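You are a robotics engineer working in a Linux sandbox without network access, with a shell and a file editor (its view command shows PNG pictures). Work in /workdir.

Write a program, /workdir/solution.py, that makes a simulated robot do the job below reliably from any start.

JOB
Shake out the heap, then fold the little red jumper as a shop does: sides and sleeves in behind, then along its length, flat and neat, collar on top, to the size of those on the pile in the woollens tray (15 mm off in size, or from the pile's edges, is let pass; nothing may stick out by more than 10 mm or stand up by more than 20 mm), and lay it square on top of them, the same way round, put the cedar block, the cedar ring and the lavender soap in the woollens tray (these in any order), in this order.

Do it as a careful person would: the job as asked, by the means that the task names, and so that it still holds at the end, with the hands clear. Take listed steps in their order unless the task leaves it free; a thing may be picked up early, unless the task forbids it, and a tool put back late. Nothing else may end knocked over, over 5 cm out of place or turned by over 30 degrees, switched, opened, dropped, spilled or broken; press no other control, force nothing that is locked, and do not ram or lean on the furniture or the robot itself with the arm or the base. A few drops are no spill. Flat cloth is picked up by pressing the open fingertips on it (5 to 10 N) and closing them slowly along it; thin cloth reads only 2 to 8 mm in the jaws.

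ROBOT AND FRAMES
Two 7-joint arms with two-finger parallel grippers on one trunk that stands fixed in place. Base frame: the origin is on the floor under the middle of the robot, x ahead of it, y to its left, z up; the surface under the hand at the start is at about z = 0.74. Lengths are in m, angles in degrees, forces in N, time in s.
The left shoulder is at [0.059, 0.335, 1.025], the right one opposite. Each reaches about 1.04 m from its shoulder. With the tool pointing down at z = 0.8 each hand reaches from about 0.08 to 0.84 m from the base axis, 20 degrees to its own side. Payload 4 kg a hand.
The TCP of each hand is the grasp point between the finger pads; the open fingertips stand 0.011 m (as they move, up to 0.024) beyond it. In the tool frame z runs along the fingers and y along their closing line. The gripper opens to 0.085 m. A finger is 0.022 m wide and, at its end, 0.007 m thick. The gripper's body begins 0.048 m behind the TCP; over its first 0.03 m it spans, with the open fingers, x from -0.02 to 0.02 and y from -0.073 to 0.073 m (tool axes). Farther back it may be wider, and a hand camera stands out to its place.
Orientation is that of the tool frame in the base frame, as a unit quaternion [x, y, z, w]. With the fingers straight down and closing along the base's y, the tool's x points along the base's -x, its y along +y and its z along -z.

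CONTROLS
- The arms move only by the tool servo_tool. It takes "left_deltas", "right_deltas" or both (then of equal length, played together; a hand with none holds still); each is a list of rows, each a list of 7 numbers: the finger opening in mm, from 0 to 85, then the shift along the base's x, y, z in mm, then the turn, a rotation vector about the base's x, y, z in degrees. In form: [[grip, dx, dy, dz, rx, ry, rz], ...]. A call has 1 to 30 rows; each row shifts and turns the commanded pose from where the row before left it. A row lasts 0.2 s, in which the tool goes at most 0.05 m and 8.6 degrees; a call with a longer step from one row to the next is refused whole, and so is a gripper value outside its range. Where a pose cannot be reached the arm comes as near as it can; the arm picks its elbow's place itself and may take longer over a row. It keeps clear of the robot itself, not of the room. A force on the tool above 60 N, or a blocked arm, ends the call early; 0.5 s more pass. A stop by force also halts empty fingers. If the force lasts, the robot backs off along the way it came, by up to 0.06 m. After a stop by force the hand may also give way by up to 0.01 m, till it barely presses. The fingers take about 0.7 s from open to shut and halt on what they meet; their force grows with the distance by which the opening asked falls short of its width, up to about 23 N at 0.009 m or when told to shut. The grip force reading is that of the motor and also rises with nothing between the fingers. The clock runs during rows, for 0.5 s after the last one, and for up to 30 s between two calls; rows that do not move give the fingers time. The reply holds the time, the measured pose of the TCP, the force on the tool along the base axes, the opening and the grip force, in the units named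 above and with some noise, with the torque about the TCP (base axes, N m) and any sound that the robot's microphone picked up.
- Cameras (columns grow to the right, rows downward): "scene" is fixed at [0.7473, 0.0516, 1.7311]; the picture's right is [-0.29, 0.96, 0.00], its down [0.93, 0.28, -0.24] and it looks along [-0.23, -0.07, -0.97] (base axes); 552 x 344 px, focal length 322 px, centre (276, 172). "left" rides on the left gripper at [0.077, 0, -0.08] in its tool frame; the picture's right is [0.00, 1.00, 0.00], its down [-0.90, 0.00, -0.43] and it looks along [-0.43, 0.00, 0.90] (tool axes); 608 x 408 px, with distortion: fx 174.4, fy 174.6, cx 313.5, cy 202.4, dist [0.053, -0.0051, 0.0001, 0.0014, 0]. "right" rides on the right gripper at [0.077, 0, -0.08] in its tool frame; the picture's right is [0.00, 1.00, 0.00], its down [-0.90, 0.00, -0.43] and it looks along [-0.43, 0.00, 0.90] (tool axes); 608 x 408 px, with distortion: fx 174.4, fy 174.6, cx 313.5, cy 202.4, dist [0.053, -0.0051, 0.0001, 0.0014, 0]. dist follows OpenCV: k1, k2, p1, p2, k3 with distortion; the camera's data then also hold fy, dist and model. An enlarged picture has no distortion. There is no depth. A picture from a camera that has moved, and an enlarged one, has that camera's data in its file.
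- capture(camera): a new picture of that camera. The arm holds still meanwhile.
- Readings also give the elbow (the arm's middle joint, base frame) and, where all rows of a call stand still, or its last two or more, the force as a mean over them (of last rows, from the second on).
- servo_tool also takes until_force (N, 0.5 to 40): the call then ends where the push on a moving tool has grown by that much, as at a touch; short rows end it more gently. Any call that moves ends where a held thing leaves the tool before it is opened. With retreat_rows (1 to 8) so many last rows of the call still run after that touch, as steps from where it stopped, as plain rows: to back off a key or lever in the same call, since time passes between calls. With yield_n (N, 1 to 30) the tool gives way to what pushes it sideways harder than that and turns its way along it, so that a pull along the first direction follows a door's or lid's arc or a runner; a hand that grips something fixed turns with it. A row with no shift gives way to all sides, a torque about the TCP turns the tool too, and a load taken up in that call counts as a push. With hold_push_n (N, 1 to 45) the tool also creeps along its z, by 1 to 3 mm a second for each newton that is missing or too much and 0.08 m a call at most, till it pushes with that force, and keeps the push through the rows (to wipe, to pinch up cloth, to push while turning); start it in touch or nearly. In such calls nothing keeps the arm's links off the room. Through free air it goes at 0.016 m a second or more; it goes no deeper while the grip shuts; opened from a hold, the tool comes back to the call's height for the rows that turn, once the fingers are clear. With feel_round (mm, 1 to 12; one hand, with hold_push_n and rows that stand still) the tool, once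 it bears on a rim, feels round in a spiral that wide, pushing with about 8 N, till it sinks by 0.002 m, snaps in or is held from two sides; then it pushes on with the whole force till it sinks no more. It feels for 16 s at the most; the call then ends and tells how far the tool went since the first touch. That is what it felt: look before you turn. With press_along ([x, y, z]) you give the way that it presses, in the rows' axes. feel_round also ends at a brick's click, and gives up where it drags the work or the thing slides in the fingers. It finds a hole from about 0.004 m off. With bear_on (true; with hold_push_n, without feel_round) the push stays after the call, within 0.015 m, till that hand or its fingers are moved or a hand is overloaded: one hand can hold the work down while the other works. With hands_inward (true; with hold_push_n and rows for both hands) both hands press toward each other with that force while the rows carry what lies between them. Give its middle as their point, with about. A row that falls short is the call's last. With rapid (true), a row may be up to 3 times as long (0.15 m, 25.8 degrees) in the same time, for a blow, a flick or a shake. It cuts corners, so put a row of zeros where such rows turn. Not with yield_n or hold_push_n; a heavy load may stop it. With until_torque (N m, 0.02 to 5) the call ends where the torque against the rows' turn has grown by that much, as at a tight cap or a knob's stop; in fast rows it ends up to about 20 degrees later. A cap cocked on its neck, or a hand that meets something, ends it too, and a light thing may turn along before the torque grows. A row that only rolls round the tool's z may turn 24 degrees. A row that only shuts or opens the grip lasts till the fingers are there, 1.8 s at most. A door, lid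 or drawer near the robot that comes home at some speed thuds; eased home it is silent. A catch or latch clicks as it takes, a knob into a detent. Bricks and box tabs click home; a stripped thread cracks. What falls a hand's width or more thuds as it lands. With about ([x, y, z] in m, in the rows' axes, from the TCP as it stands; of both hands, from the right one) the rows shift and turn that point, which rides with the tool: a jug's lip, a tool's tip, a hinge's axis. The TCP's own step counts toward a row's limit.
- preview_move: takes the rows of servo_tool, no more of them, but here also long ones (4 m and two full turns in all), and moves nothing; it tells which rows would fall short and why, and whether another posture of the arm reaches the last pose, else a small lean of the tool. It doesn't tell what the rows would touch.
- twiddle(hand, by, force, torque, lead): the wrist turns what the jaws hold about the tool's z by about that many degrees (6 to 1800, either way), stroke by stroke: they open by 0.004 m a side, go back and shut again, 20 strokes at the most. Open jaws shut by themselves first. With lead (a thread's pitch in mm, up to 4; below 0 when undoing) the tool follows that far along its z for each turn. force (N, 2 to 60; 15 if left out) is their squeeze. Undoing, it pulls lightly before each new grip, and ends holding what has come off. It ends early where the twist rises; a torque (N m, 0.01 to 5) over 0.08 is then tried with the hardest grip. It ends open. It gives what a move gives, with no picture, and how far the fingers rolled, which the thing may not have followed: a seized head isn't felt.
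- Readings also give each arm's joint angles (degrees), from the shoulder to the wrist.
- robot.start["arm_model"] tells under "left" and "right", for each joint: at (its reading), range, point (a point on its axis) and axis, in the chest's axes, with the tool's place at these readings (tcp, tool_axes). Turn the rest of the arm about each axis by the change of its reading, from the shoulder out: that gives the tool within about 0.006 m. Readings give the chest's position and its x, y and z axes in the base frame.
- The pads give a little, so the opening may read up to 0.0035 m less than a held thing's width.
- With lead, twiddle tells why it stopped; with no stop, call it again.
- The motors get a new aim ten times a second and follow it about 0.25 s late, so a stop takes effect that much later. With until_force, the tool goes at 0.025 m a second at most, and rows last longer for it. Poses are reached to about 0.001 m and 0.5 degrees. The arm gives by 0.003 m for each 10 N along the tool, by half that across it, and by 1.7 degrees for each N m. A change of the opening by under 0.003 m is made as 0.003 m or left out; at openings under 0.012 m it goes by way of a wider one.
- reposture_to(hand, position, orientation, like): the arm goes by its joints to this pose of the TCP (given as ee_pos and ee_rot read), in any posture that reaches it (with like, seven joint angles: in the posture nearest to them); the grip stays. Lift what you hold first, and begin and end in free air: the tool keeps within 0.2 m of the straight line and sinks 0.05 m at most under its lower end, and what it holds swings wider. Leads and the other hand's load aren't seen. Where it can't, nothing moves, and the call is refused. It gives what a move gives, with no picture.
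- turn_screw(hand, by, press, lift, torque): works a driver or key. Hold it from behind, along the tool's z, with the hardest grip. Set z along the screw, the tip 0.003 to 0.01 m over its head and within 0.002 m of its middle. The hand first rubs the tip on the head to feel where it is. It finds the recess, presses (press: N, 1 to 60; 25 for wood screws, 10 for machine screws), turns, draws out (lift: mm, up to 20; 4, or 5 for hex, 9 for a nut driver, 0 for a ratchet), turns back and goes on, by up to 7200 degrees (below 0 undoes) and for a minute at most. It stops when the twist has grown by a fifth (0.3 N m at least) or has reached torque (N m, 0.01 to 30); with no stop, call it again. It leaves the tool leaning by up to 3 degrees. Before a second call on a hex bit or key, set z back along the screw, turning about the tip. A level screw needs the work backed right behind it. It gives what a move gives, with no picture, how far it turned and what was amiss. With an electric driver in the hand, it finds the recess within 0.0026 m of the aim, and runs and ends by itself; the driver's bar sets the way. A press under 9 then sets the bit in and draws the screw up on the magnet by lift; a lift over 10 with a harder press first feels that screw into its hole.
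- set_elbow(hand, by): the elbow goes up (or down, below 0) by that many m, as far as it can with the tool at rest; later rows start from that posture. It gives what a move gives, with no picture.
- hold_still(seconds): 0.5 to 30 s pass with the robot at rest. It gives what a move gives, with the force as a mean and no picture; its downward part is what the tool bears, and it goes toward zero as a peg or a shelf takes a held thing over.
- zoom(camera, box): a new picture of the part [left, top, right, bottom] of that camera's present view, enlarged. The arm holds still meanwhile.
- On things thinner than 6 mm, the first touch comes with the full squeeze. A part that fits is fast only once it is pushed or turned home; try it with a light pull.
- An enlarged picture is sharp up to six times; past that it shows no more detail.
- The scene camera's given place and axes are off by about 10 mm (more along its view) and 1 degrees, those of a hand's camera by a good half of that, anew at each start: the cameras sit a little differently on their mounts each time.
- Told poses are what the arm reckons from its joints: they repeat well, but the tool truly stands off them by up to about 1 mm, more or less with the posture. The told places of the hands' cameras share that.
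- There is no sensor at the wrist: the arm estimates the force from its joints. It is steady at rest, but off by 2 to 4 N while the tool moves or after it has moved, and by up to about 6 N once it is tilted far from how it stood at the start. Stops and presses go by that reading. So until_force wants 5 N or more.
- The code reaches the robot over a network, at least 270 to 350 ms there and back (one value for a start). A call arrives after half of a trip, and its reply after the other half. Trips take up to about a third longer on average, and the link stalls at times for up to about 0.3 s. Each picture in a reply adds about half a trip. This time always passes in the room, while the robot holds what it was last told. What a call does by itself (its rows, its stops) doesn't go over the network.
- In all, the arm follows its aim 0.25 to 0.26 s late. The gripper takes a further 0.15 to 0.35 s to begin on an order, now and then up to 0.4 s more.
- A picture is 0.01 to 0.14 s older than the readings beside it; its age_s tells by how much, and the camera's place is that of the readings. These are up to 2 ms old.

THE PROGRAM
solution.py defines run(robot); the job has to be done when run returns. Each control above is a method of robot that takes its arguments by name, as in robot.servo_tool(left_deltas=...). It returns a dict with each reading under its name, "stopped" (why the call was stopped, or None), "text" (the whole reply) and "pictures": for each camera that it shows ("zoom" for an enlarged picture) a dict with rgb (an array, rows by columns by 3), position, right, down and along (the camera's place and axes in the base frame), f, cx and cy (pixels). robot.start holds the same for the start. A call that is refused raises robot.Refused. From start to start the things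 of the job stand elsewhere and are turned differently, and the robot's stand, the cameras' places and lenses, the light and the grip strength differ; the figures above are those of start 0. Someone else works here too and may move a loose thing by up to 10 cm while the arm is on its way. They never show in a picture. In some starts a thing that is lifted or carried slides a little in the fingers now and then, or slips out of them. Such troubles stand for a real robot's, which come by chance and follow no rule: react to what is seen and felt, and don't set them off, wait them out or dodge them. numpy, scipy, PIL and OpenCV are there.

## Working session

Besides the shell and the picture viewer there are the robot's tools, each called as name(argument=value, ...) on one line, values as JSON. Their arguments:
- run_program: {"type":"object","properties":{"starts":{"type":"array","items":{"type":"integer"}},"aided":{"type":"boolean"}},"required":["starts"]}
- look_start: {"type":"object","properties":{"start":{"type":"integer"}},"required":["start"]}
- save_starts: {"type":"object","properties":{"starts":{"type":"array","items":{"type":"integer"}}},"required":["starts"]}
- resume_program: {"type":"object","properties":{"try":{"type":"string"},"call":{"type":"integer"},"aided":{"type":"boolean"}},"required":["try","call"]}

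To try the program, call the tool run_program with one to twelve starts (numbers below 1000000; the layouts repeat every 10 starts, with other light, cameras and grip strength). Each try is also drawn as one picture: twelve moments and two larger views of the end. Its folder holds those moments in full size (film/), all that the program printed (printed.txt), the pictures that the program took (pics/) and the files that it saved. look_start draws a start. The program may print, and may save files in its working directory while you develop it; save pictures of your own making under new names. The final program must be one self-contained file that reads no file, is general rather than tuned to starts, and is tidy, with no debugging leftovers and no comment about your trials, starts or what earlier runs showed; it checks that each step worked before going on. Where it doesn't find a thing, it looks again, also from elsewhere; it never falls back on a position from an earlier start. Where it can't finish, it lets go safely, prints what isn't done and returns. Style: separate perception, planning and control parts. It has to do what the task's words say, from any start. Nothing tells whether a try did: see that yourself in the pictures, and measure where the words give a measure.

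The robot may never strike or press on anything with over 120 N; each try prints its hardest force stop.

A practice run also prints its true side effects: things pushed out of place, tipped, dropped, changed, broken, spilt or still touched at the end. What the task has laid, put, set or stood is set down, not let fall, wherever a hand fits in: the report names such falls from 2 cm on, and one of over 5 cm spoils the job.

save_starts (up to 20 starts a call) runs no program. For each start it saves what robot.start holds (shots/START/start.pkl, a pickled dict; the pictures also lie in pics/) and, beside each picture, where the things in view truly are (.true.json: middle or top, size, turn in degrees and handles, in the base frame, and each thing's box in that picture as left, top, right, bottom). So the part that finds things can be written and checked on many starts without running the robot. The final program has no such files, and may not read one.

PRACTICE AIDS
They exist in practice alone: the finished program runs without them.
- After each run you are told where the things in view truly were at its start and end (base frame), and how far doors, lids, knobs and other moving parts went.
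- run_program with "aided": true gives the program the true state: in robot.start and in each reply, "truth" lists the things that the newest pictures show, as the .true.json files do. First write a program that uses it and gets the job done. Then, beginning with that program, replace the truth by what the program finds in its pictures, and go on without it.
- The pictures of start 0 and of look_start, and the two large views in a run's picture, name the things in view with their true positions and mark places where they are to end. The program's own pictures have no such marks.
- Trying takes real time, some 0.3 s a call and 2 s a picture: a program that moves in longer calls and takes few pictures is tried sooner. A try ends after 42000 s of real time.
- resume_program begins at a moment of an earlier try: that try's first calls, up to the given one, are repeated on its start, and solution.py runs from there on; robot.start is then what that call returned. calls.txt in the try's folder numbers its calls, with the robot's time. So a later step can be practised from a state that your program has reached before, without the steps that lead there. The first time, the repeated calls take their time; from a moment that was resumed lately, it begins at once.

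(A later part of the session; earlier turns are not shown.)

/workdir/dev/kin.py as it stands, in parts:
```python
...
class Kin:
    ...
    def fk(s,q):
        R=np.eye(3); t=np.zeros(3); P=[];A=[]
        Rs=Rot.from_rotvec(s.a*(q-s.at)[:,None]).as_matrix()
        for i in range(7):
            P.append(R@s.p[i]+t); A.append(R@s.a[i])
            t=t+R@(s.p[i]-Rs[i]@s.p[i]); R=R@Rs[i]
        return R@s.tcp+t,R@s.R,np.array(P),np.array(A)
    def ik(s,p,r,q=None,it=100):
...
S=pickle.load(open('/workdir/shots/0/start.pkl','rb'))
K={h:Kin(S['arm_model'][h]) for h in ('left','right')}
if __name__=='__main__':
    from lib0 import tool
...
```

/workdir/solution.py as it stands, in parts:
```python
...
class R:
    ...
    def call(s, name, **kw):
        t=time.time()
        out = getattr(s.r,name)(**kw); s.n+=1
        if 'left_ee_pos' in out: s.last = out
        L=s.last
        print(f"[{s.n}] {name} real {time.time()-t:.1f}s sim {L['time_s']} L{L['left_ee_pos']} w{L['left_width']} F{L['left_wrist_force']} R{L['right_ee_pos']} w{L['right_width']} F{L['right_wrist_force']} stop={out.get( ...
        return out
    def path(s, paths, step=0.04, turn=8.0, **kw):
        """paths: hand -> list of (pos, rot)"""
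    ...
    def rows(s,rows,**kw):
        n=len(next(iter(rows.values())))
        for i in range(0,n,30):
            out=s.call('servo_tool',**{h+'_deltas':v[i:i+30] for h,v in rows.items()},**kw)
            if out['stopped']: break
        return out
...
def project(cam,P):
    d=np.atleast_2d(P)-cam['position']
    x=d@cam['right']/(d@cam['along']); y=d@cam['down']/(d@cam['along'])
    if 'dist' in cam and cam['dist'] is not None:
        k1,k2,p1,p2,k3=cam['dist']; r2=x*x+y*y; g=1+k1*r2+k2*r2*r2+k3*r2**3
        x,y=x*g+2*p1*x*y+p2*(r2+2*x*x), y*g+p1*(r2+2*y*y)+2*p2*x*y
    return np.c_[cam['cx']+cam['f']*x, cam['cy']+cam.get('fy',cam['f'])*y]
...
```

View /workdir/dev/m.png

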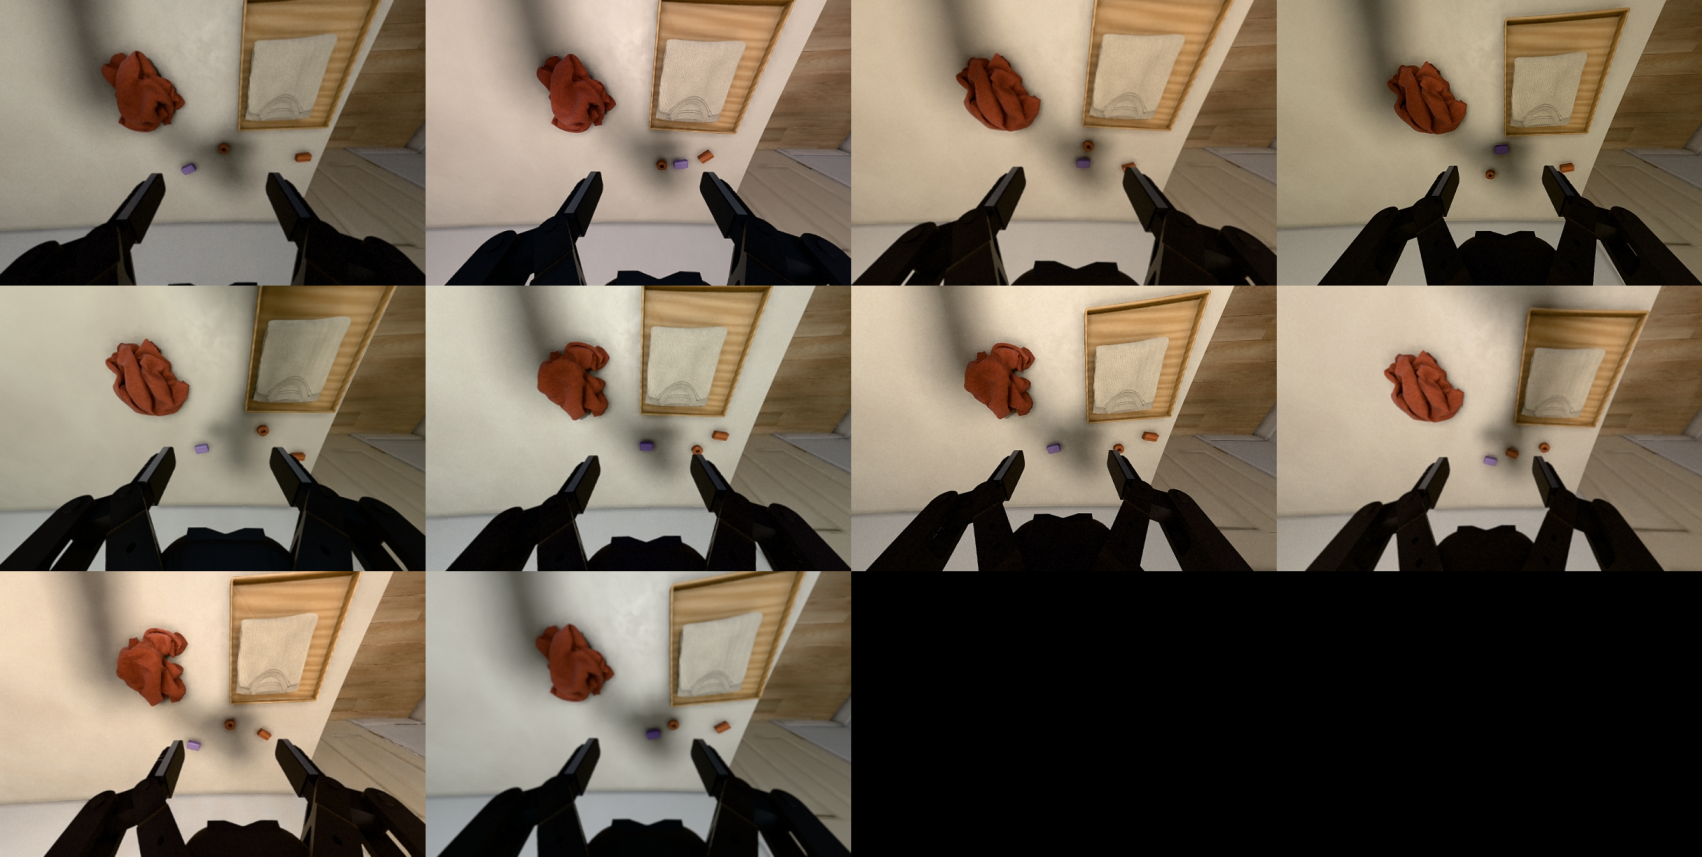

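```bash
cd /workdir; python3 - <<'EOF'
import pickle,numpy as np,json,cv2
np.set_printoptions(precision=2,suppress=True,linewidth=200)
for name in ('little red jumper','cedar block','cedar ring','woollens tray','lavender soap'):
    out=[]
    for i in range(20):
        s=pickle.load(open(f'shots/{i}/start.pkl','rb'))
        for c in ('scene','right','left'):
            T=json.load(open(f'shots/{i}/pics/000_{c}.true.json'))['things']
            t=[t for t in T if t['name']==name and 'box' in t]
            if not t: continue
            l,u,r,b=t[0]['box']; im=s['pictures'][c]['rgb'][max(u,0):b,max(l,0):r].reshape(-1,3).astype(float)+1
            if len(im)<20: continue
            sat=1-im.min(1)/im.max(1)
            m=((sat>0.45) if 'soap' not in name else im[:,2]>im[:,1]*1.1)&(im.max(1)>30)
            if m.sum()<10: continue
            p=im[m]; out.append([*np.percentile(p[:,1]/p[:,0],[10,50,90]),*np.percentile(p[:,2]/p[:,0],[10,50,90]),np.median(p[:,0])])
    out=np.array(out); print(name,len(out)); print(np.percentile(out,[0,10,50,90,100],axis=0))
EOF
```

```text
little red jumper 60
[[  0.2    0.35   0.43   0.02   0.1    0.21  71.  ]
 [  0.28   0.38   0.44   0.03   0.13   0.24  85.9 ]
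 [  0.32   0.41   0.48   0.06   0.19   0.32 102.  ]
 [  0.37   0.46   0.55   0.13   0.26   0.39 140.2 ]
 [  0.39   0.47   0.62   0.17   0.28   0.42 158.  ]]
cedar block 58
[[  0.42   0.5    0.58   0.05   0.15   0.3   94.  ]
 [  0.46   0.52   0.62   0.11   0.22   0.39 106.35]
 [  0.5    0.56   0.66   0.19   0.3    0.44 127.  ]
 [  0.55   0.59   0.69   0.29   0.37   0.48 157.  ]
 [  0.57   0.63   0.71   0.34   0.43   0.52 204.  ]]
cedar ring 59
[[  0.34   0.49   0.59   0.02   0.16   0.3   60.  ]
 [  0.4    0.52   0.62   0.03   0.23   0.38  85.6 ]
 [  0.46   0.56   0.66   0.11   0.29   0.44 111.5 ]
 [  0.51   0.61   0.7    0.24   0.4    0.48 140.  ]
 [  0.61   0.67   0.71   0.38   0.5    0.54 160.  ]]
woollens tray 60
[[  0.4    0.72   0.77   0.03   0.33   0.46  78.  ]
 [  0.62   0.74   0.77   0.11   0.38   0.51  90.7 ]
 [  0.68   0.76   0.8    0.25   0.47   0.54 130.  ]
 [  0.73   0.79   0.85   0.35   0.51   0.54 165.7 ]
 [  0.75   0.83   1.13   0.4    0.52   0.55 197.  ]]
lavender soap 59
[[  0.47   0.62   0.7    0.84   0.92   1.    39.5 ]
 [  0.6    0.71   0.77   0.92   1.06   1.08  58.8 ]
 [  0.74   0.81   0.84   1.02   1.17   1.24 107.  ]
 [  0.82   0.86   0.92   1.1    1.29   1.49 160.2 ]
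 [  0.88   0.89   0.97   1.26   1.55   2.   183.  ]]
```

```bash
cd /workdir; cat > dev/lib1.py <<'EOF'
import time
import numpy as np, cv2
from scipy.spatial.transform import Rotation as Rot

TABLE = 0.74
SHOULDER = {'left': np.array([0.059, 0.335, 1.025]), 'right': np.array([0.059, -0.335, 1.025])}
HANDS = ('left', 'right')
DOWN = Rot.from_quat([0, 1, 0, 0])
LOG = open('log.txt', 'w')
np.set_printoptions(precision=3, suppress=True, linewidth=200)
def log(*a): print(*a, file=LOG, flush=True)
def unit(v): v=np.asarray(v,float); return v/(np.linalg.norm(v)+1e-12)
def azimuth(v): return float(np.degrees(np.arctan2(v[1],v[0])))
def heading(a): return np.array([np.cos(np.radians(a)),np.sin(np.radians(a))])
def tool(cam=0, tilt=0, toward=0):
    """Fingers down with the camera on the side of azimuth cam; then the fingers lean by tilt toward an azimuth."""
    a = np.radians(toward)
    return Rot.from_rotvec(np.array([np.sin(a), -np.cos(a), 0])*np.radians(tilt)) * Rot.from_euler('z', cam+180, degrees=True) * DOWN
def reach(h, p, cam, least=0, limit=0.70):
    p=np.asarray(p,float); az=azimuth(p-SHOULDER[h])
    for t in range(int(least),131,2):
        r=tool(cam,t,az)
        if np.linalg.norm(p-r.apply([0,0,0.3095])-SHOULDER[h])<limit: break
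    return r
def tip_reach(g): return float(np.interp(g,[0,20,40,60,85],[.0237,.0237,.0221,.0186,.0105]))

class R:
    def __init__(s, robot):
        s.r = robot; s.last = robot.start; s.n=0
        s.grip = {h: (0.0 if robot.start[h+'_width']<0.02 else round(min(85,robot.start[h+'_width']*1000))) for h in HANDS}
        s.aim={h:s.measured(h) for h in HANDS}
    def measured(s,h): return np.array(s.last[h+'_ee_pos']),Rot.from_quat(s.last[h+'_ee_rot'])
    def pos(s,h): return s.aim[h][0].copy()
    def rot(s,h): return s.aim[h][1]
    def width(s,h): return s.last[h+'_width']
    def call(s, name, **kw):
        t=time.time()
        out = getattr(s.r,name)(**kw); s.n+=1
        if 'left_ee_pos' in out: s.last = out
        L=s.last
        if name in('capture','zoom'): log(f"[{s.n}] {name} {kw} real {time.time()-t:.0f}s")
        else: log(f"[{s.n}] {name} real {time.time()-t:.0f}s sim {L['time_s']} L{L['left_ee_pos']} w{L['left_width']} F{L['left_wrist_force']} R{L['right_ee_pos']} w{L['right_width']} F{L['right_wrist_force']} {out.get('stopped') or ''}")
        extra=[l for l in out['text'].split('\n') if not l.startswith(('time_s','left_','right_','chest','right joints allow','left joints allow'))]
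        if extra and name not in('capture','zoom'): log('     text:',extra)
        T=out.get('truth')
        if T and name in('capture','zoom'):
            for t in (T['things'] if isinstance(T,dict) else T):
                if 'red' in t['name']: log('     TRUTH',t['own_corners'],'neck',t['neck'],'open',t['lies_open'],'top',t['top_z'])
        return out
    def reposture(s,h,p,r,like):
        s.call('reposture_to',hand=h,position=list(map(float,p)),orientation=r.as_quat().tolist(),like=like); s.aim[h]=s.measured(h)
    def go(s, *steps, rapid=False, **kw):
        """Each step: dict with hand -> (pos, rot, grip) (None keeps), and optionally rows (least count), speed (m a row)."""
        hands=[h for h in HANDS if any(h in st for st in steps)]
        rows={h:[] for h in hands}; cur={h:(*s.aim[h],s.grip[h]) for h in hands}; marks=[]
        for st in steps:
            k=st.get('rows',1); seg={}
            speed=st.get('speed',0.14 if rapid else 0.048); turn=25 if rapid else 8.4
            for h in hands:
                p,r,g=(list(st.get(h,()))+[None]*3)[:3]
                p=cur[h][0] if p is None else np.array(p,float); r=cur[h][1] if r is None else r; g=cur[h][2] if g is None else g
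                d=p-cur[h][0]; w=(r*cur[h][1].inv()).as_rotvec(degrees=True)
                k=max(k,int(np.ceil(np.linalg.norm(d)/speed)),int(np.ceil(np.linalg.norm(w)/turn)))
                seg[h]=(d,w,cur[h],g); cur[h]=(p,r,g)
            for i in range(k):
                mk={}
                for h,(d,w,c,g) in seg.items():
                    gi=g if st.get('snap') else c[2]+(g-c[2])*(i+1)/k
                    rows[h].append([float(gi),*(d*1000/k).tolist(),*(w/k).tolist()])
                    mk[h]=(c[0]+d*(i+1)/k,Rot.from_rotvec(w*(i+1)/k,degrees=True)*c[1],gi)
                marks.append(mk)
        if rapid: kw['rapid']=True
        for i in range(0,len(marks),30):
            out=s.call('servo_tool',**{h+'_deltas':v[i:i+30] for h,v in rows.items()},**kw)
            mk=marks[min(i+30,len(marks))-1]; short=False
            for h in hands:
                p,r=s.measured(h); s.grip[h]=mk[h][2]
                off=np.linalg.norm(p-mk[h][0])>0.012 or (r*mk[h][1].inv()).magnitude()>0.07
                if off: log('     SHORT',h,mk[h][0],p,np.degrees((r*mk[h][1].inv()).magnitude()).round(1),s.last[h+'_joint angles'])
                s.aim[h]=(p,r) if off or out['stopped'] else mk[h][:2]
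                short|=off
            if out['stopped'] or short: return False
        return True
    def cap(s,c): return s.call('capture',camera=c)['pictures'][c]
    def zoom(s,c,box): return s.call('zoom',camera=c,box=[int(b) for b in box])['pictures']['zoom']

def project(cam,P):
    d=np.atleast_2d(P)-cam['position']; z=np.maximum(d@cam['along'],1e-3)
    x=d@cam['right']/z; y=d@cam['down']/z
    if cam.get('dist') is not None:
        k1,k2,p1,p2,k3=cam['dist']; r2=np.minimum(x*x+y*y,6); g=1+k1*r2+k2*r2*r2+k3*r2**3
        x,y=x*g+2*p1*x*y+p2*(r2+2*x*x), y*g+p1*(r2+2*y*y)+2*p2*x*y
    return np.c_[cam['cx']+cam['f']*x, cam['cy']+cam.get('fy',cam['f'])*y]
def rays(cam,uv):
    K=np.array([[cam['f'],0,cam['cx']],[0,cam.get('fy',cam['f']),cam['cy']],[0,0,1.]])
    xy=cv2.undistortPoints(np.asarray(uv,float).reshape(-1,1,2),K,np.array(cam.get('dist',np.zeros(5)),float)).reshape(-1,2)
    return xy[:,:1]*cam['right']+xy[:,1:]*cam['down']+cam['along']
def on_plane(cam,uv,z):
    d=rays(cam,uv); return cam['position']+d*((z-cam['position'][2])/np.minimum(d[:,2],-1e-3))[:,None]
def box_round(cam,P):
    u=project(cam,P); h,w=cam['rgb'].shape[:2]
    return [max(u[:,0].min(),0),max(u[:,1].min(),0),min(u[:,0].max(),w),min(u[:,1].max(),h)]
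def cube(c,r): return np.array(c)+np.array([[a,b,d] for a in(-1,1) for b in(-1,1) for d in(-1,1)])*r
def red(rgb):
    f=cv2.GaussianBlur(rgb.astype(np.float32),(0,0),0.8)
    m=((f[...,1]<0.57*f[...,0])&(f[...,2]<0.5*f[...,0])&(f[...,0]>28)).astype(np.uint8)
    m=cv2.morphologyEx(m,cv2.MORPH_CLOSE,np.ones((3,3),np.uint8))
    m=cv2.morphologyEx(m,cv2.MORPH_OPEN,np.ones((3,3),np.uint8))
    n,lab,st,_=cv2.connectedComponentsWithStats(m)
    return lab==1+np.argmax(st[1:,4]) if n>1 else m>0
def red_px(cam): return np.argwhere(red(cam['rgb']))[:,::-1].astype(float)
def lowest(cam,under):
    d=rays(cam,red_px(cam)); t=((under[:2]-cam['position'][:2])@d[:,:2].T)/np.sum(d[:,:2]**2,1)
    P=cam['position']+d*t[:,None]; P=P[(t>0)&(np.linalg.norm(P[:,:2]-under[:2],axis=1)<0.2)]
    return P[np.argsort(P[:,2])[:10]].mean(0)
def trailing_end(cam,d):
    P=on_plane(cam,red_px(cam),TABLE+0.006)[:,:2]; s=P@d; e=P[np.argmax(s)]
    near=np.linalg.norm(P-e,axis=1)
    a=P[(s>s.max()-0.04)&(near<0.07)].mean(0); b=P[(s<s.max()-0.05)&(s>s.max()-0.09)&(near<0.12)].mean(0)
    return a,unit(a-b)
EOF
cat > dev/e3.py <<'EOF'
def pinch_steps(h,xy,rot,g=70,press=0.003,floor=TABLE):
    z=rot.apply([0,0,1]); side=abs(rot.apply([1,0,0])[2])*0.011
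    at=lambda g,up: np.r_[xy,floor+side+up]-z*tip_reach(g)
    st=[{h:(at(g,0.04),rot,g)},{h:(at(g,-press),),'speed':0.025}]
    for q in np.linspace(g,0,5)[1:]: st.append({h:(at(min(g,q+20),-press)+[0,0,0.0001],None,q)})
    st.append({h:(at(0,-press),),'rows':3})
    return st
def run(robot):
    r=R(robot); rng=np.random.default_rng(int(robot.start['pictures']['scene']['f']*10))
    sc=robot.start['pictures']['scene']
    r.reposture('right',[0.44,-0.33,1.08],tool(0),[-46,27,-69,89,25,81,-25])
    r.reposture('left',[0.42,0.02,1.05],tool(-90,55,-90),[-28,20,-54,89,-13,68,71])
    log(r.last['left_joint angles'],r.last['right_joint angles'])
    P=on_plane(c:=r.cap('right'),red_px(c),TABLE+0.03); c=P.mean(0)[:2]+rng.uniform(-.03,.03,2); log('heap',c)
    r.go({'right':([*c,0.87],)},{'right':([*c,0.785],)})
    r.go({'right':(None,None,0)})
    p=np.array([0.42,-0.27,1.42]); up=reach('right',p+[0,0,.03],0)
    r.go({'right':([*c,0.9],),'speed':0.06},{'right':(p,up),'speed':0.1},{'right':()},{'right':(p-[0,0,.12],)},{'right':()},{'right':(p,)},{'right':(),'rows':2},rapid=True)
    low=lowest(r.cap('left'),p); L=p[2]-low[2]; log('lowest',low,'L',L)
    a=np.array([0.42,-0.27,TABLE+L]); b=a+[0,-0.2,-0.2]
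    r.go({'right':(a,),'speed':0.08},{'right':(b,reach('right',b,0)),'speed':0.06},rapid=True)
    e,d=trailing_end(r.cap('left'),np.array([0,1.])); log('A',e,d)
    rot=tool(np.clip(azimuth(-d),-120,-60),20,np.clip(azimuth(-d),-120,-60))
    r.go(*pinch_steps('left',e,rot))
    rt=np.array([0.42,-0.72,1.0]); p=np.array([0.42,-0.40,1.52]); up=reach('left',p,-64,100)
    r.go({'right':(None,None,85),'left':(r.pos('left')+[0,0,.05],),'rows':3,'snap':1},{'right':(r.pos('right')+[0,-.05,.1],),'left':(r.pos('left')+[0,0,.1],)},
         {'left':(p,up),'right':(rt,tool(90,35,90)),'speed':0.1},{'left':(),'rows':2},rapid=True)
    low=lowest(r.cap('right'),p); L=p[2]-low[2]; log('lowest',low,'L',L)
    a=np.array([*p[:2],min(p[2],TABLE+L)]); b=a+[0,0.18,-0.18]
    r.go({'left':(a,),'speed':0.08},{'left':(b,reach('left',b,-60,80)),'speed':0.06},rapid=True)
    e,d=trailing_end(r.cap('right'),np.array([0,-1.])); log('B',e,d)
    az=np.clip(azimuth(-d),60,120)
    r.go(*pinch_steps('right',e,tool(az,15,az)))
    span=L-0.06
    def pair(x,z,span=span,yl=-0.18):
        a,b=[x,yl,z],[x,yl-span,z]
        return {'left':(a,reach('left',a,-90)),'right':(b,reach('right',b,90))}
    r.go({'right':(r.pos('right')+[0,0,.1],)},{**pair(0.45,1.15),'speed':0.08},{'left':(),'rows':2},rapid=True)
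    r.cap('scene')
    r.go({**pair(0.45,1.15,span+0.12),'speed':0.005},until_force=5)
    span=r.pos('left')[1]-r.pos('right')[1]-0.01; log('span',span)
    r.zoom('scene',box_round(sc,cube([0.45,-0.5,1.0],np.array([.1,.4,.2]))))
    if rng.random()<0.5:
        log('fling'); r.go(pair(0.40,1.08,span),{'left':()},pair(0.66,1.08,span),pair(0.55,0.9,span),{**pair(0.38,0.79,span),'speed':0.09},rapid=True)
    else:
        log('drag'); r.go({**pair(0.66,1.03,span),'speed':0.08},{**pair(0.36,0.79,span),'speed':0.05},rapid=True)
    r.go({'left':(None,None,50),'right':(None,None,50),'rows':3,'snap':1},{h:(r.pos(h)+[0,0,.12],) for h in HANDS},
         {'left':([0.42,0.02,1.05],tool(-90,55,-90),85),'right':([0.42,-0.55,1.2],tool(0,20,0),85)},rapid=True)
    c=r.cap('right'); P=on_plane(c,red_px(c),TABLE); r.zoom('right',box_round(c,P)+np.array([-10,-10,10,10])); r.zoom('scene',box_round(sc,P)+np.array([-10,-10,10,10]))
EOF
cat dev/lib1.py dev/e3.py > solution.py; python3 -c "
import sys; sys.path.insert(0,'/workdir'); import os; os.chdir('/tmp'); import solution"
```

```text
(no output)
```

```bash
cd /workdir; cat > dev/mock.py <<'EOF'
import sys,os,pickle,numpy as np,cv2,importlib.util
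sys.path.insert(0,'/workdir/dev')
from kin import Kin
from scipy.spatial.transform import Rotation as Rot
class Mock:
    class Refused(Exception): pass
    def __init__(s,n=0):
        s.start=pickle.load(open(f'/workdir/shots/{n}/start.pkl','rb'))
        s.K={h:Kin(s.start['arm_model'][h]) for h in('left','right')}; s.q={h:s.K[h].at.copy() for h in s.K}; s.g={h:85 for h in s.K}; s.t=0
    def pose(s,h): x,R,_,_=s.K[h].fk(s.q[h]); return x,Rot.from_matrix(R)
    def out(s,**k):
        o={'stopped':None,'text':'','time_s':round(s.t,1),'pictures':{}}
        for h in s.K:
            p,r=s.pose(h); o.update({h+'_ee_pos':p.round(4).tolist(),h+'_ee_rot':r.as_quat().tolist(),h+'_width':max(s.g[h],5)/1000,h+'_wrist_force':[0,0,0],h+'_joint angles':np.degrees(s.q[h]).round().tolist()})
        o.update(k); return o
    def reposture_to(s,hand,position,orientation,like=None):
        s.q[hand],e=s.K[hand].ik(np.array(position),Rot.from_quat(orientation),np.radians(like)); assert e<2e-3,e; return s.out()
    def servo_tool(s,rapid=False,**kw):
        for h in s.K:
            rows=kw.get(h+'_deltas')
            if not rows: continue
            assert len(rows)<=30; p,r=s.pose(h); n=len(rows)
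            for w in rows:
                k=3 if rapid else 1
                assert np.linalg.norm(w[1:4])<=50*k and np.linalg.norm(w[4:])<=8.6*k and 0<=w[0]<=85,w
                p=p+np.array(w[1:4])/1000; r=Rot.from_rotvec(w[4:],degrees=True)*r; s.g[h]=w[0]
                s.q[h],e=s.K[h].ik(p,r,s.q[h])
                if e>3e-3: print('unreach',h,p.round(3),round(e,3),np.degrees(s.q[h]).round())
        s.t+=0.85+0.2*n; return s.out()
    def cam(s,c):
        cam=dict(s.start['pictures'][c])
        if c!='scene':
            p,r=s.pose(c); cam.update(position=p+r.apply([.077,0,-.08]),right=r.apply([0,1,0]),down=r.apply([-.903,0,-.43]),along=r.apply([-.43,0,.903]))
        im=np.full_like(cam['rgb'],150); held=[h for h in s.K if s.g[h]<10]
        if held:
            h=held[0]; p=s.pose(h)[0]; L=0.75 if h=='left' else .5; sg=1 if h=='right' else -1; z=p[2]-np.linspace(0,L,60)
            P=np.c_[np.full(60,p[0]),p[1]+sg*np.maximum(.74-z,0),np.maximum(z,.745)]
        else: P=np.c_[np.full(60,.46),np.linspace(-.4,-.25,60),np.full(60,.76)]
        for u,x in zip(sol.project(cam,P),P):
            if np.abs(u).max()<2000: cv2.circle(im,tuple(map(int,u)),int(cam['f']*.03/np.linalg.norm(x-cam['position'])),(120,40,20),-1)
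        cam['rgb']=im; return cam
    def capture(s,camera): s.t+=.5; return s.out(pictures={camera:s.cam(camera)})
    def zoom(s,camera,box): s.t+=.5; return s.out(pictures={'zoom':s.cam(camera)})
if __name__=='__main__':
    os.chdir('/tmp'); sp=importlib.util.spec_from_file_location('sol','/workdir/solution.py'); sol=importlib.util.module_from_spec(sp); sp.loader.exec_module(sol)
    sol.run(Mock(int(sys.argv[1]) if len(sys.argv)>1 else 0)); print(open('log.txt').read())
EOF
python3 dev/mock.py | cut -c1-170
```

```text
unreach right [ 0.42 -0.72  1.  ] 0.022 [-68.  65. -57.  29.  21. 117. 125.]
unreach right [ 0.42 -0.72  1.  ] 0.016 [-67.  63. -46.  29.  13. 117. 128.]
unreach right [ 0.42 -0.72  1.  ] 0.014 [-66.  62. -41.  30.   9. 117. 129.]
[1] reposture_to real 0s sim 0 L[0.4859, 0.2433, 1.0752] w0.085 F[0, 0, 0] R[0.44, -0.33, 1.08] w0.085 F[0, 0, 0] 
     text: ['']
[2] reposture_to real 0s sim 0 L[0.42, 0.02, 1.05] w0.085 F[0, 0, 0] R[0.44, -0.33, 1.08] w0.085 F[0, 0, 0] 
     text: ['']
[-37.0, 33.0, -67.0, 111.0, -36.0, 38.0, 96.0] [-50.0, 23.0, -72.0, 88.0, 22.0, 85.0, -23.0]
[3] capture {'camera': 'right'} real 0s
heap [ 0.445 -0.354]
[4] servo_tool real 0s sim 2.8 L[0.42, 0.02, 1.05] w0.085 F[0, 0, 0] R[0.4452, -0.3538, 0.7851] w0.085 F[0, 0, 0] 
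     text: ['']
[5] servo_tool real 0s sim 3.8 L[0.42, 0.02, 1.05] w0.085 F[0, 0, 0] R[0.4452, -0.3538, 0.7851] w0.005 F[0, 0, 0] 
     text: ['']
[6] servo_tool real 0s sim 7.5 L[0.42, 0.02, 1.05] w0.085 F[0, 0, 0] R[0.4199, -0.27, 1.42] w0.005 F[0, 0, 0] 
     text: ['']
[7] capture {'camera': 'left'} real 0s
lowest [ 0.421 -0.27   0.892] L 0.5278480622605286
[8] servo_tool real 0s sim 10.2 L[0.42, 0.02, 1.05] w0.085 F[0, 0, 0] R[0.4199, -0.47, 1.0677] w0.005 F[0, 0, 0] 
     text: ['']
[9] capture {'camera': 'left'} real 0s
A [ 0.422 -0.289] [-0.002  1.   ]
[10] servo_tool real 0s sim 15.1 L[0.4215, -0.2811, 0.7631] w0.005 F[0, 0, 0] R[0.4199, -0.47, 1.0677] w0.005 F[0, 0, 0] 
     text: ['']
[11] servo_tool real 0s sim 18.6 L[0.42, -0.3999, 1.52] w0.005 F[0, 0, 0] R[0.4277, -0.7254, 0.9963] w0.085 F[0, 0, 0] 
     text: ['']
[12] capture {'camera': 'right'} real 0s
lowest [ 0.42  -0.4    0.747] L 0.7733222433365359
[13] servo_tool real 0s sim 21.1 L[0.42, -0.22, 1.3334] w0.005 F[0, 0, 0] R[0.4277, -0.7254, 0.9963] w0.085 F[0, 0, 0] 
     text: ['']
[14] capture {'camera': 'right'} real 0s
B [ 0.419 -0.377] [-0.009 -1.   ]
[15] servo_tool real 0s sim 26.1 L[0.42, -0.22, 1.3334] w0.005 F[0, 0, 0] R[0.4265, -0.3881, 0.7591] w0.005 F[0, 0, 0] 
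     text: ['']
[16] servo_tool real 0s sim 29.1 L[0.4499, -0.18, 1.15] w0.005 F[0, 0, 0] R[0.4576, -0.8985, 1.1463] w0.005 F[0, 0, 0] 
     text: ['']
[17] capture {'camera': 'scene'} real 0s
[18] servo_tool real 0s sim 35.5 L[0.4499, -0.18, 1.15] w0.005 F[0, 0, 0] R[0.4576, -1.0185, 1.1463] w0.005 F[0, 0, 0] 
     text: ['']
span 0.8233222433365359
[19] zoom {'camera': 'scene', 'box': [0, 0, 265, 171]} real 0s
drag
[20] servo_tool real 0s sim 39.2 L[0.3599, -0.1799, 0.7901] w0.005 F[0, 0, 0] R[0.3676, -1.0085, 0.7863] w0.005 F[0, 0, 0] 
     text: ['']
[21] servo_tool real 0s sim 41.7 L[0.4199, 0.0201, 1.05] w0.085 F[0, 0, 0] R[0.4275, -0.5552, 1.1963] w0.085 F[0, 0, 0] 
     text: ['']
[22] capture {'camera': 'right'} real 0s
[23] zoom {'camera': 'right', 'box': [190, 168, 276, 206]} real 0s
[24] zoom {'camera': 'scene', 'box': [153, 108, 232, 155]} real 0s
```

```bash
cd /workdir; sed -i 's/rt=np.array(\[0.42,-0.72,1.0\])/rt=np.array([0.40,-0.68,0.98])/; s/tool(90,35,90)/tool(90,18,90)/' dev/e3.py; cat dev/lib1.py dev/e3.py > solution.py; python3 dev/mock.py | grep -i -E 'unreach|SHORT|error'
```

```text
/workdir/solution.py:119: RuntimeWarning: Mean of empty slice.
  a=P[(s>s.max()-0.04)&(near<0.07)].mean(0); b=P[(s<s.max()-0.05)&(s>s.max()-0.09)&(near<0.12)].mean(0)
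numpy/_core/_methods.py:136: RuntimeWarning: invalid value encountered in divide
  ret = um.true_divide(
Traceback (most recent call last):
  File "/workdir/dev/mock.py", line 46, in <module>
    sol.run(Mock(int(sys.argv[1]) if len(sys.argv)>1 else 0)); print(open('log.txt').read())
    ~~~~~~~^^^^^^^^^^^^^^^^^^^^^^^^^^^^^^^^^^^^^^^^^^^^^^^^^^
  File "/workdir/solution.py", line 153, in run
    r.go(*pinch_steps('right',e,tool(az,15,az)))
                                ~~~~^^^^^^^^^^
  File "/workdir/solution.py", line 18, in tool
    return Rot.from_rotvec(np.array([np.sin(a), -np.cos(a), 0])*np.radians(tilt)) * Rot.from_euler('z', cam+180, degrees=True) * DOWN
           ~~~~~~~~~~~~~~~~~~~~~~~~~~~~~~~~~~~~~~~~~~~~~~~~~~~~~~~~~~~~~~~~~~~~~~~^~~~~~~~~~~~~~~~~~~~~~~~~~~~~~~~~~~~~~~~~~~~
  File "scipy/spatial/transform/_rotation.pyx", line 2692, in scipy.spatial.transform._rotation.Rotation.__mul__
  File "scipy/spatial/transform/_rotation.pyx", line 870, in scipy.spatial.transform._rotation.Rotation.__init__
ValueError: Found zero norm quaternions in `quat`.
```

run_program(starts=[0,1,2,3,4,5,6,8], aided=true)

```text
start 0: the program ran to its end; ended at 66 s after 24 calls; force stops 0; side effects: none; picture: runs/004_start0/film.png
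truly, at the start (base frame, m): little red jumper middle [0.471, -0.312, 0.764], its own corners (two of the hem, then the upper outer ends) [[0.484, -0.216, 0.745], [0.559, -0.398, 0.743], [0.496, -0.355, 0.748], [0.416, -0.318, 0.743]], the middle of its top edge [0.537, -0.288, 0.741], 20% lying open; cedar block middle [0.666, 0.179, 0.75], turned -82.0 degrees; woollens tray top [0.415, 0.075, 0.745], turned -88.0 degrees; cedar ring middle [0.631, -0.098, 0.748], turned 74.0 degrees; lavender soap middle [0.717, -0.227, 0.75], turned -65.0 degrees; folded jumper middle [0.435, 0.045, 0.783], turned -87.0 degrees; folded jumper middle [0.439, 0.053, 0.758], turned -90.0 degrees; woollens tray middle [0.415, 0.075, 0.751], turned -88.0 degrees
truly, at the end (base frame, m): little red jumper middle [0.405, -0.605, 0.746], its own corners (two of the hem, then the upper outer ends) [[0.339, -0.261, 0.744], [0.38, -0.931, 0.745], [0.461, -0.758, 0.742], [0.432, -0.457, 0.747]], the middle of its top edge [0.495, -0.593, 0.746], 60% lying open; cedar block middle [0.666, 0.179, 0.75], turned -82.0 degrees; woollens tray top [0.415, 0.075, 0.745], turned -88.0 degrees; cedar ring middle [0.631, -0.098, 0.748], turned 74.0 degrees; lavender soap middle [0.717, -0.227, 0.75], turned -65.0 degrees; folded jumper middle [0.435, 0.045, 0.783], turned -87.0 degrees; folded jumper middle [0.439, 0.053, 0.758], turned -90.0 degrees; woollens tray middle [0.415, 0.075, 0.751], turned -88.0 degrees

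start 1: the program crashed; ended at 66 s after 24 calls; force stops 0; side effects: none; picture: runs/004_start1/film.png
truly, at the start (base frame, m): little red jumper middle [0.471, -0.312, 0.764], its own corners (two of the hem, then the upper outer ends) [[0.484, -0.216, 0.745], [0.559, -0.398, 0.743], [0.496, -0.355, 0.748], [0.416, -0.318, 0.743]], the middle of its top edge [0.537, -0.288, 0.741], 20% lying open; cedar block middle [0.66, 0.085, 0.75], turned -47.0 degrees; woollens tray top [0.418, 0.028, 0.745], turned -93.0 degrees; cedar ring middle [0.698, -0.065, 0.748], turned 66.0 degrees; lavender soap middle [0.693, 0.004, 0.75], turned -81.0 degrees; folded jumper middle [0.435, -0.004, 0.783], turned -92.0 degrees; folded jumper middle [0.444, 0.004, 0.758], turned -95.0 degrees; woollens tray middle [0.418, 0.028, 0.751], turned -93.0 degrees
truly, at the end (base frame, m): little red jumper middle [0.454, -0.234, 0.759], its own corners (two of the hem, then the upper outer ends) [[0.366, -0.184, 0.743], [0.493, -0.457, 0.745], [0.406, -0.214, 0.741], [0.545, -0.233, 0.741]], the middle of its top edge [0.473, -0.202, 0.744], 30% lying open; cedar block middle [0.66, 0.085, 0.75], turned -47.0 degrees; woollens tray top [0.418, 0.028, 0.745], turned -93.0 degrees; cedar ring middle [0.698, -0.065, 0.748], turned 66.0 degrees; lavender soap middle [0.693, 0.004, 0.75], turned -81.0 degrees; folded jumper middle [0.435, -0.004, 0.783], turned -92.0 degrees; folded jumper middle [0.444, 0.004, 0.758], turned -95.0 degrees; woollens tray middle [0.418, 0.028, 0.751], turned -93.0 degrees
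Traceback (most recent call last):
  File "solution.py", line 169, in run
    c=r.cap('right'); P=on_plane(c,red_px(c),TABLE); r.zoom('right',box_round(c,P)+np.array([-10,-10,10,10])); r.zoom('scene',box_round(sc,P)+np.array([-10,-10,10,10]))
                                                                                                               ~~~~~~^^^^^^^^^^^^^^^^^^^^^^^^^^^^^^^^^^^^^^^^^^^^^^^^^^^
  File "solution.py", line 85, in zoom
    def zoom(s,c,box): return s.call('zoom',camera=c,box=[int(b) for b in box])['pictures']['zoom']
                              ~~~~~~^^^^^^^^^^^^^^^^^^^^^^^^^^^^^^^^^^^^^^^^^^^
  File "solution.py", line 38, in call
    out = getattr(s.r,name)(**kw); s.n+=1
Refused: 354 is not a number from 0 to 344

start 2: the program crashed; ended at 25 s after 7 calls; force stops 0; side effects: jumper is still touched; picture: runs/004_start2/film.png
truly, at the start (base frame, m): little red jumper middle [0.464, -0.33, 0.763], its own corners (two of the hem, then the upper outer ends) [[0.377, -0.369, 0.742], [0.375, -0.301, 0.743], [0.463, -0.256, 0.753], [0.527, -0.364, 0.745]], the middle of its top edge [0.486, -0.276, 0.742], 20% lying open; cedar block middle [0.716, 0.087, 0.75], turned -68.0 degrees; woollens tray top [0.417, 0.051, 0.745], turned -93.0 degrees; cedar ring middle [0.626, -0.067, 0.748], turned 59.0 degrees; lavender soap middle [0.699, -0.081, 0.75], turned -91.0 degrees; folded jumper middle [0.434, 0.019, 0.783], turned -92.0 degrees; folded jumper middle [0.443, 0.027, 0.758], turned -95.0 degrees; woollens tray middle [0.417, 0.051, 0.751], turned -93.0 degrees
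truly, at the end (base frame, m): little red jumper middle [0.423, -0.261, 1.316], its own corners (two of the hem, then the upper outer ends) [[0.356, -0.294, 1.162], [0.372, -0.262, 1.109], [0.458, -0.239, 1.304], [0.484, -0.305, 1.375]], the middle of its top edge [0.501, -0.242, 1.313], 11% lying open; cedar block middle [0.716, 0.087, 0.75], turned -68.0 degrees; woollens tray top [0.417, 0.051, 0.745], turned -93.0 degrees; cedar ring middle [0.626, -0.067, 0.748], turned 59.0 degrees; lavender soap middle [0.699, -0.081, 0.75], turned -91.0 degrees; folded jumper middle [0.434, 0.019, 0.783], turned -92.0 degrees; folded jumper middle [0.443, 0.027, 0.758], turned -95.0 degrees; woollens tray middle [0.417, 0.051, 0.751], turned -93.0 degrees
solution.py:115: RuntimeWarning: Mean of empty slice.
  return P[np.argsort(P[:,2])[:10]].mean(0)
  ret = um.true_divide(
Traceback (most recent call last):
  File "solution.py", line 141, in run
    r.go({'right':(a,),'speed':0.08},{'right':(b,reach('right',b,0)),'speed':0.06},rapid=True)
    ~~~~^^^^^^^^^^^^^^^^^^^^^^^^^^^^^^^^^^^^^^^^^^^^^^^^^^^^^^^^^^^^^^^^^^^^^^^^^^^^^^^^^^^^^^
  File "solution.py", line 63, in go
    k=max(k,int(np.ceil(np.linalg.norm(d)/speed)),int(np.ceil(np.linalg.norm(w)/turn)))
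            ~~~^^^^^^^^^^^^^^^^^^^^^^^^^^^^^^^^^^
ValueError: cannot convert float NaN to integer

start 3: the program crashed; ended at 24 s after 7 calls; force stops 0; side effects: jumper is still touched; picture: runs/004_start3/film.png
truly, at the start (base frame, m): little red jumper middle [0.464, -0.33, 0.763], its own corners (two of the hem, then the upper outer ends) [[0.377, -0.369, 0.742], [0.375, -0.301, 0.743], [0.463, -0.256, 0.753], [0.527, -0.364, 0.745]], the middle of its top edge [0.486, -0.276, 0.742], 20% lying open; cedar block middle [0.713, 0.145, 0.75], turned -75.0 degrees; woollens tray top [0.429, 0.034, 0.745], turned -88.0 degrees; cedar ring middle [0.747, -0.148, 0.748], turned 127.0 degrees; lavender soap middle [0.632, -0.105, 0.75], turned -85.0 degrees; folded jumper middle [0.449, 0.005, 0.783], turned -87.0 degrees; folded jumper middle [0.453, 0.013, 0.758], turned -90.0 degrees; woollens tray middle [0.429, 0.034, 0.751], turned -88.0 degrees
truly, at the end (base frame, m): little red jumper middle [0.431, -0.266, 1.306], its own corners (two of the hem, then the upper outer ends) [[0.395, -0.294, 1.094], [0.367, -0.278, 1.142], [0.445, -0.234, 1.332], [0.51, -0.285, 1.277]], the middle of its top edge [0.443, -0.194, 1.296], 12% lying open; cedar block middle [0.713, 0.145, 0.75], turned -75.0 degrees; woollens tray top [0.429, 0.034, 0.745], turned -88.0 degrees; cedar ring middle [0.747, -0.148, 0.748], turned 127.0 degrees; lavender soap middle [0.632, -0.105, 0.75], turned -85.0 degrees; folded jumper middle [0.449, 0.005, 0.783], turned -87.0 degrees; folded jumper middle [0.453, 0.013, 0.758], turned -90.0 degrees; woollens tray middle [0.429, 0.034, 0.751], turned -88.0 degrees
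solution.py:115: RuntimeWarning: Mean of empty slice.
  return P[np.argsort(P[:,2])[:10]].mean(0)
  ret = um.true_divide(
Traceback (most recent call last):
  File "solution.py", line 141, in run
    r.go({'right':(a,),'speed':0.08},{'right':(b,reach('right',b,0)),'speed':0.06},rapid=True)
    ~~~~^^^^^^^^^^^^^^^^^^^^^^^^^^^^^^^^^^^^^^^^^^^^^^^^^^^^^^^^^^^^^^^^^^^^^^^^^^^^^^^^^^^^^^
  File "solution.py", line 63, in go
    k=max(k,int(np.ceil(np.linalg.norm(d)/speed)),int(np.ceil(np.linalg.norm(w)/turn)))
            ~~~^^^^^^^^^^^^^^^^^^^^^^^^^^^^^^^^^^
ValueError: cannot convert float NaN to integer

start 4: the program crashed; ended at 22 s after 7 calls; force stops 0; side effects: jumper is still touched; picture: runs/004_start4/film.png
truly, at the start (base frame, m): little red jumper middle [0.464, -0.33, 0.763], its own corners (two of the hem, then the upper outer ends) [[0.377, -0.369, 0.742], [0.375, -0.301, 0.743], [0.463, -0.256, 0.753], [0.527, -0.364, 0.745]], the middle of its top edge [0.486, -0.276, 0.742], 20% lying open; cedar block middle [0.733, 0.167, 0.75], turned -85.0 degrees; woollens tray top [0.412, 0.092, 0.745], turned -91.0 degrees; cedar ring middle [0.624, 0.024, 0.748], turned 102.0 degrees; lavender soap middle [0.7, -0.191, 0.75], turned -79.0 degrees; folded jumper middle [0.43, 0.061, 0.783], turned -89.0 degrees; folded jumper middle [0.437, 0.069, 0.758], turned -92.0 degrees; woollens tray middle [0.412, 0.092, 0.751], turned -91.0 degrees
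truly, at the end (base frame, m): little red jumper middle [0.436, -0.267, 1.303], its own corners (two of the hem, then the upper outer ends) [[0.409, -0.285, 1.085], [0.355, -0.277, 1.138], [0.433, -0.221, 1.345], [0.502, -0.267, 1.272]], the middle of its top edge [0.476, -0.211, 1.316], 11% lying open; cedar block middle [0.733, 0.167, 0.75], turned -85.0 degrees; woollens tray top [0.412, 0.092, 0.745], turned -91.0 degrees; cedar ring middle [0.624, 0.024, 0.748], turned 102.0 degrees; lavender soap middle [0.7, -0.191, 0.75], turned -79.0 degrees; folded jumper middle [0.43, 0.061, 0.783], turned -89.0 degrees; folded jumper middle [0.437, 0.069, 0.758], turned -92.0 degrees; woollens tray middle [0.412, 0.092, 0.751], turned -91.0 degrees
Traceback (most recent call last):
  File "solution.py", line 139, in run
    low=lowest(r.cap('left'),p); L=p[2]-low[2]; log('lowest',low,'L',L)
  File "solution.py", line 113, in lowest
    d=rays(cam,red_px(cam)); t=((under[:2]-cam['position'][:2])@d[:,:2].T)/np.sum(d[:,:2]**2,1)
  File "solution.py", line 96, in rays
    xy=cv2.undistortPoints(np.asarray(uv,float).reshape(-1,1,2),K,np.array(cam.get('dist',np.zeros(5)),float)).reshape(-1,2)
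       ~~~~~~~~~~~~~~~~~~~^^^^^^^^^^^^^^^^^^^^^^^^^^^^^^^^^^^^^^^^^^^^^^^^^^^^^^^^^^^^^^^^^^^^^^^^^^^^^^^^^^^^
cv2.error: OpenCV(4.12.0) /io/opencv/modules/calib3d/src/undistort.dispatch.cpp:347: error: (-215:Assertion failed) CV_IS_MAT(_src) && CV_IS_MAT(_dst) && (_src->rows == 1 || _src->cols == 1) && (_dst->rows == 1 || _dst->cols == 1) && _src->cols + _src->rows - 1 == _dst->rows + _dst->cols - 1 && (CV_MAT_TYPE(_src->type) == CV_32FC2 || CV_MAT_TYPE(_src->type) == CV_64FC2) && (CV_MAT_TYPE(_dst->type) == CV_32FC2 || CV_MAT_TYPE(_dst->type) == CV_64FC2) in function 'cvUndistortPointsInternal'

start 5: the program ran to its end; ended at 63 s after 24 calls; force stops 0; side effects: none; picture: runs/004_start5/film.png
truly, at the start (base frame, m): little red jumper middle [0.459, -0.318, 0.764], its own corners (two of the hem, then the upper outer ends) [[0.446, -0.414, 0.745], [0.371, -0.232, 0.743], [0.435, -0.275, 0.748], [0.514, -0.312, 0.743]], the middle of its top edge [0.393, -0.342, 0.741], 20% lying open; cedar block middle [0.636, 0.142, 0.75], turned -99.0 degrees; woollens tray top [0.413, 0.005, 0.745], turned -93.0 degrees; cedar ring middle [0.697, 0.074, 0.748], turned 53.0 degrees; lavender soap middle [0.679, -0.115, 0.75], turned -91.0 degrees; folded jumper middle [0.431, -0.026, 0.783], turned -91.0 degrees; folded jumper middle [0.438, -0.018, 0.758], turned -94.0 degrees; woollens tray middle [0.413, 0.005, 0.751], turned -93.0 degrees
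truly, at the end (base frame, m): little red jumper middle [0.458, -0.765, 0.757], its own corners (two of the hem, then the upper outer ends) [[0.584, -0.789, 0.742], [0.598, -0.847, 0.745], [0.402, -0.734, 0.757], [0.493, -0.759, 0.745]], the middle of its top edge [0.397, -0.771, 0.753], 28% lying open; cedar block middle [0.636, 0.142, 0.75], turned -99.0 degrees; woollens tray top [0.413, 0.005, 0.745], turned -93.0 degrees; cedar ring middle [0.697, 0.074, 0.748], turned 53.0 degrees; lavender soap middle [0.679, -0.115, 0.75], turned -91.0 degrees; folded jumper middle [0.431, -0.026, 0.783], turned -91.0 degrees; folded jumper middle [0.438, -0.018, 0.758], turned -94.0 degrees; woollens tray middle [0.413, 0.005, 0.751], turned -93.0 degrees

start 6: the program crashed; ended at 27 s after 7 calls; force stops 0; side effects: jumper is still touched; picture: runs/004_start6/film.png
truly, at the start (base frame, m): little red jumper middle [0.459, -0.318, 0.764], its own corners (two of the hem, then the upper outer ends) [[0.446, -0.414, 0.745], [0.371, -0.232, 0.743], [0.435, -0.275, 0.748], [0.514, -0.312, 0.743]], the middle of its top edge [0.393, -0.342, 0.741], 20% lying open; cedar block middle [0.639, 0.173, 0.75], turned -99.0 degrees; woollens tray top [0.429, 0.065, 0.745], turned -85.0 degrees; cedar ring middle [0.694, 0.071, 0.748], turned 86.0 degrees; lavender soap middle [0.692, -0.176, 0.75], turned -76.0 degrees; folded jumper middle [0.451, 0.037, 0.783], turned -84.0 degrees; folded jumper middle [0.453, 0.049, 0.758], turned -86.0 degrees; woollens tray middle [0.429, 0.065, 0.751], turned -85.0 degrees
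truly, at the end (base frame, m): little red jumper middle [0.444, -0.278, 1.319], its own corners (two of the hem, then the upper outer ends) [[0.481, -0.337, 1.1], [0.4, -0.312, 1.103], [0.425, -0.235, 1.368], [0.476, -0.259, 1.334]], the middle of its top edge [0.437, -0.268, 1.303], 11% lying open; cedar block middle [0.639, 0.173, 0.75], turned -99.0 degrees; woollens tray top [0.429, 0.065, 0.745], turned -85.0 degrees; cedar ring middle [0.694, 0.071, 0.748], turned 86.0 degrees; lavender soap middle [0.692, -0.176, 0.75], turned -76.0 degrees; folded jumper middle [0.451, 0.037, 0.783], turned -84.0 degrees; woollens tray middle [0.429, 0.065, 0.751], turned -85.0 degrees
solution.py:115: RuntimeWarning: Mean of empty slice.
  return P[np.argsort(P[:,2])[:10]].mean(0)
  ret = um.true_divide(
Traceback (most recent call last):
  File "solution.py", line 141, in run
    r.go({'right':(a,),'speed':0.08},{'right':(b,reach('right',b,0)),'speed':0.06},rapid=True)
    ~~~~^^^^^^^^^^^^^^^^^^^^^^^^^^^^^^^^^^^^^^^^^^^^^^^^^^^^^^^^^^^^^^^^^^^^^^^^^^^^^^^^^^^^^^
  File "solution.py", line 63, in go
    k=max(k,int(np.ceil(np.linalg.norm(d)/speed)),int(np.ceil(np.linalg.norm(w)/turn)))
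            ~~~^^^^^^^^^^^^^^^^^^^^^^^^^^^^^^^^^^
ValueError: cannot convert float NaN to integer

start 8: the program crashed; ended at 42 s after 14 calls; force stops 0; side effects: jumper is still touched; picture: runs/004_start8/film.png
truly, at the start (base frame, m): little red jumper middle [0.459, -0.317, 0.764], its own corners (two of the hem, then the upper outer ends) [[0.446, -0.414, 0.745], [0.371, -0.232, 0.743], [0.435, -0.275, 0.748], [0.514, -0.312, 0.743]], the middle of its top edge [0.393, -0.341, 0.741], 20% lying open; cedar block middle [0.69, 0.035, 0.75], turned -121.0 degrees; woollens tray top [0.418, 0.036, 0.745], turned -89.0 degrees; cedar ring middle [0.648, -0.092, 0.748], turned 117.0 degrees; lavender soap middle [0.737, -0.231, 0.75], turned -110.0 degrees; folded jumper middle [0.438, 0.006, 0.783], turned -87.0 degrees; folded jumper middle [0.443, 0.015, 0.758], turned -90.0 degrees; woollens tray middle [0.418, 0.036, 0.751], turned -89.0 degrees
truly, at the end (base frame, m): little red jumper middle [0.431, -0.257, 1.031], its own corners (two of the hem, then the upper outer ends) [[0.465, -0.373, 0.748], [0.412, -0.23, 1.303], [0.43, -0.296, 1.189], [0.378, -0.233, 0.882]], the middle of its top edge [0.409, -0.302, 1.023], 11% lying open; cedar block middle [0.69, 0.035, 0.75], turned -121.0 degrees; woollens tray top [0.418, 0.036, 0.745], turned -89.0 degrees; cedar ring middle [0.648, -0.092, 0.748], turned 117.0 degrees; lavender soap middle [0.737, -0.231, 0.75], turned -110.0 degrees
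solution.py:115: RuntimeWarning: Mean of empty slice.
  return P[np.argsort(P[:,2])[:10]].mean(0)
  ret = um.true_divide(
solution.py:119: RuntimeWarning: Mean of empty slice.
  a=P[(s>s.max()-0.04)&(near<0.07)].mean(0); b=P[(s<s.max()-0.05)&(s>s.max()-0.09)&(near<0.12)].mean(0)
Traceback (most recent call last):
  File "solution.py", line 153, in run
    r.go(*pinch_steps('right',e,tool(az,15,az)))
                                ~~~~^^^^^^^^^^
  File "solution.py", line 18, in tool
    return Rot.from_rotvec(np.array([np.sin(a), -np.cos(a), 0])*np.radians(tilt)) * Rot.from_euler('z', cam+180, degrees=True) * DOWN
           ~~~~~~~~~~~~~~~~~~~~~~~~~~~~~~~~~~~~~~~~~~~~~~~~~~~~~~~~~~~~~~~~~~~~~~~^~~~~~~~~~~~~~~~~~~~~~~~~~~~~~~~~~~~~~~~~~~~
  File "scipy/spatial/transform/_rotation.pyx", line 2692, in scipy.spatial.transform._rotation.Rotation.__mul__
  File "scipy/spatial/transform/_rotation.pyx", line 870, in scipy.spatial.transform._rotation.Rotation.__init__
ValueError: Found zero norm quaternions in `quat`.
```

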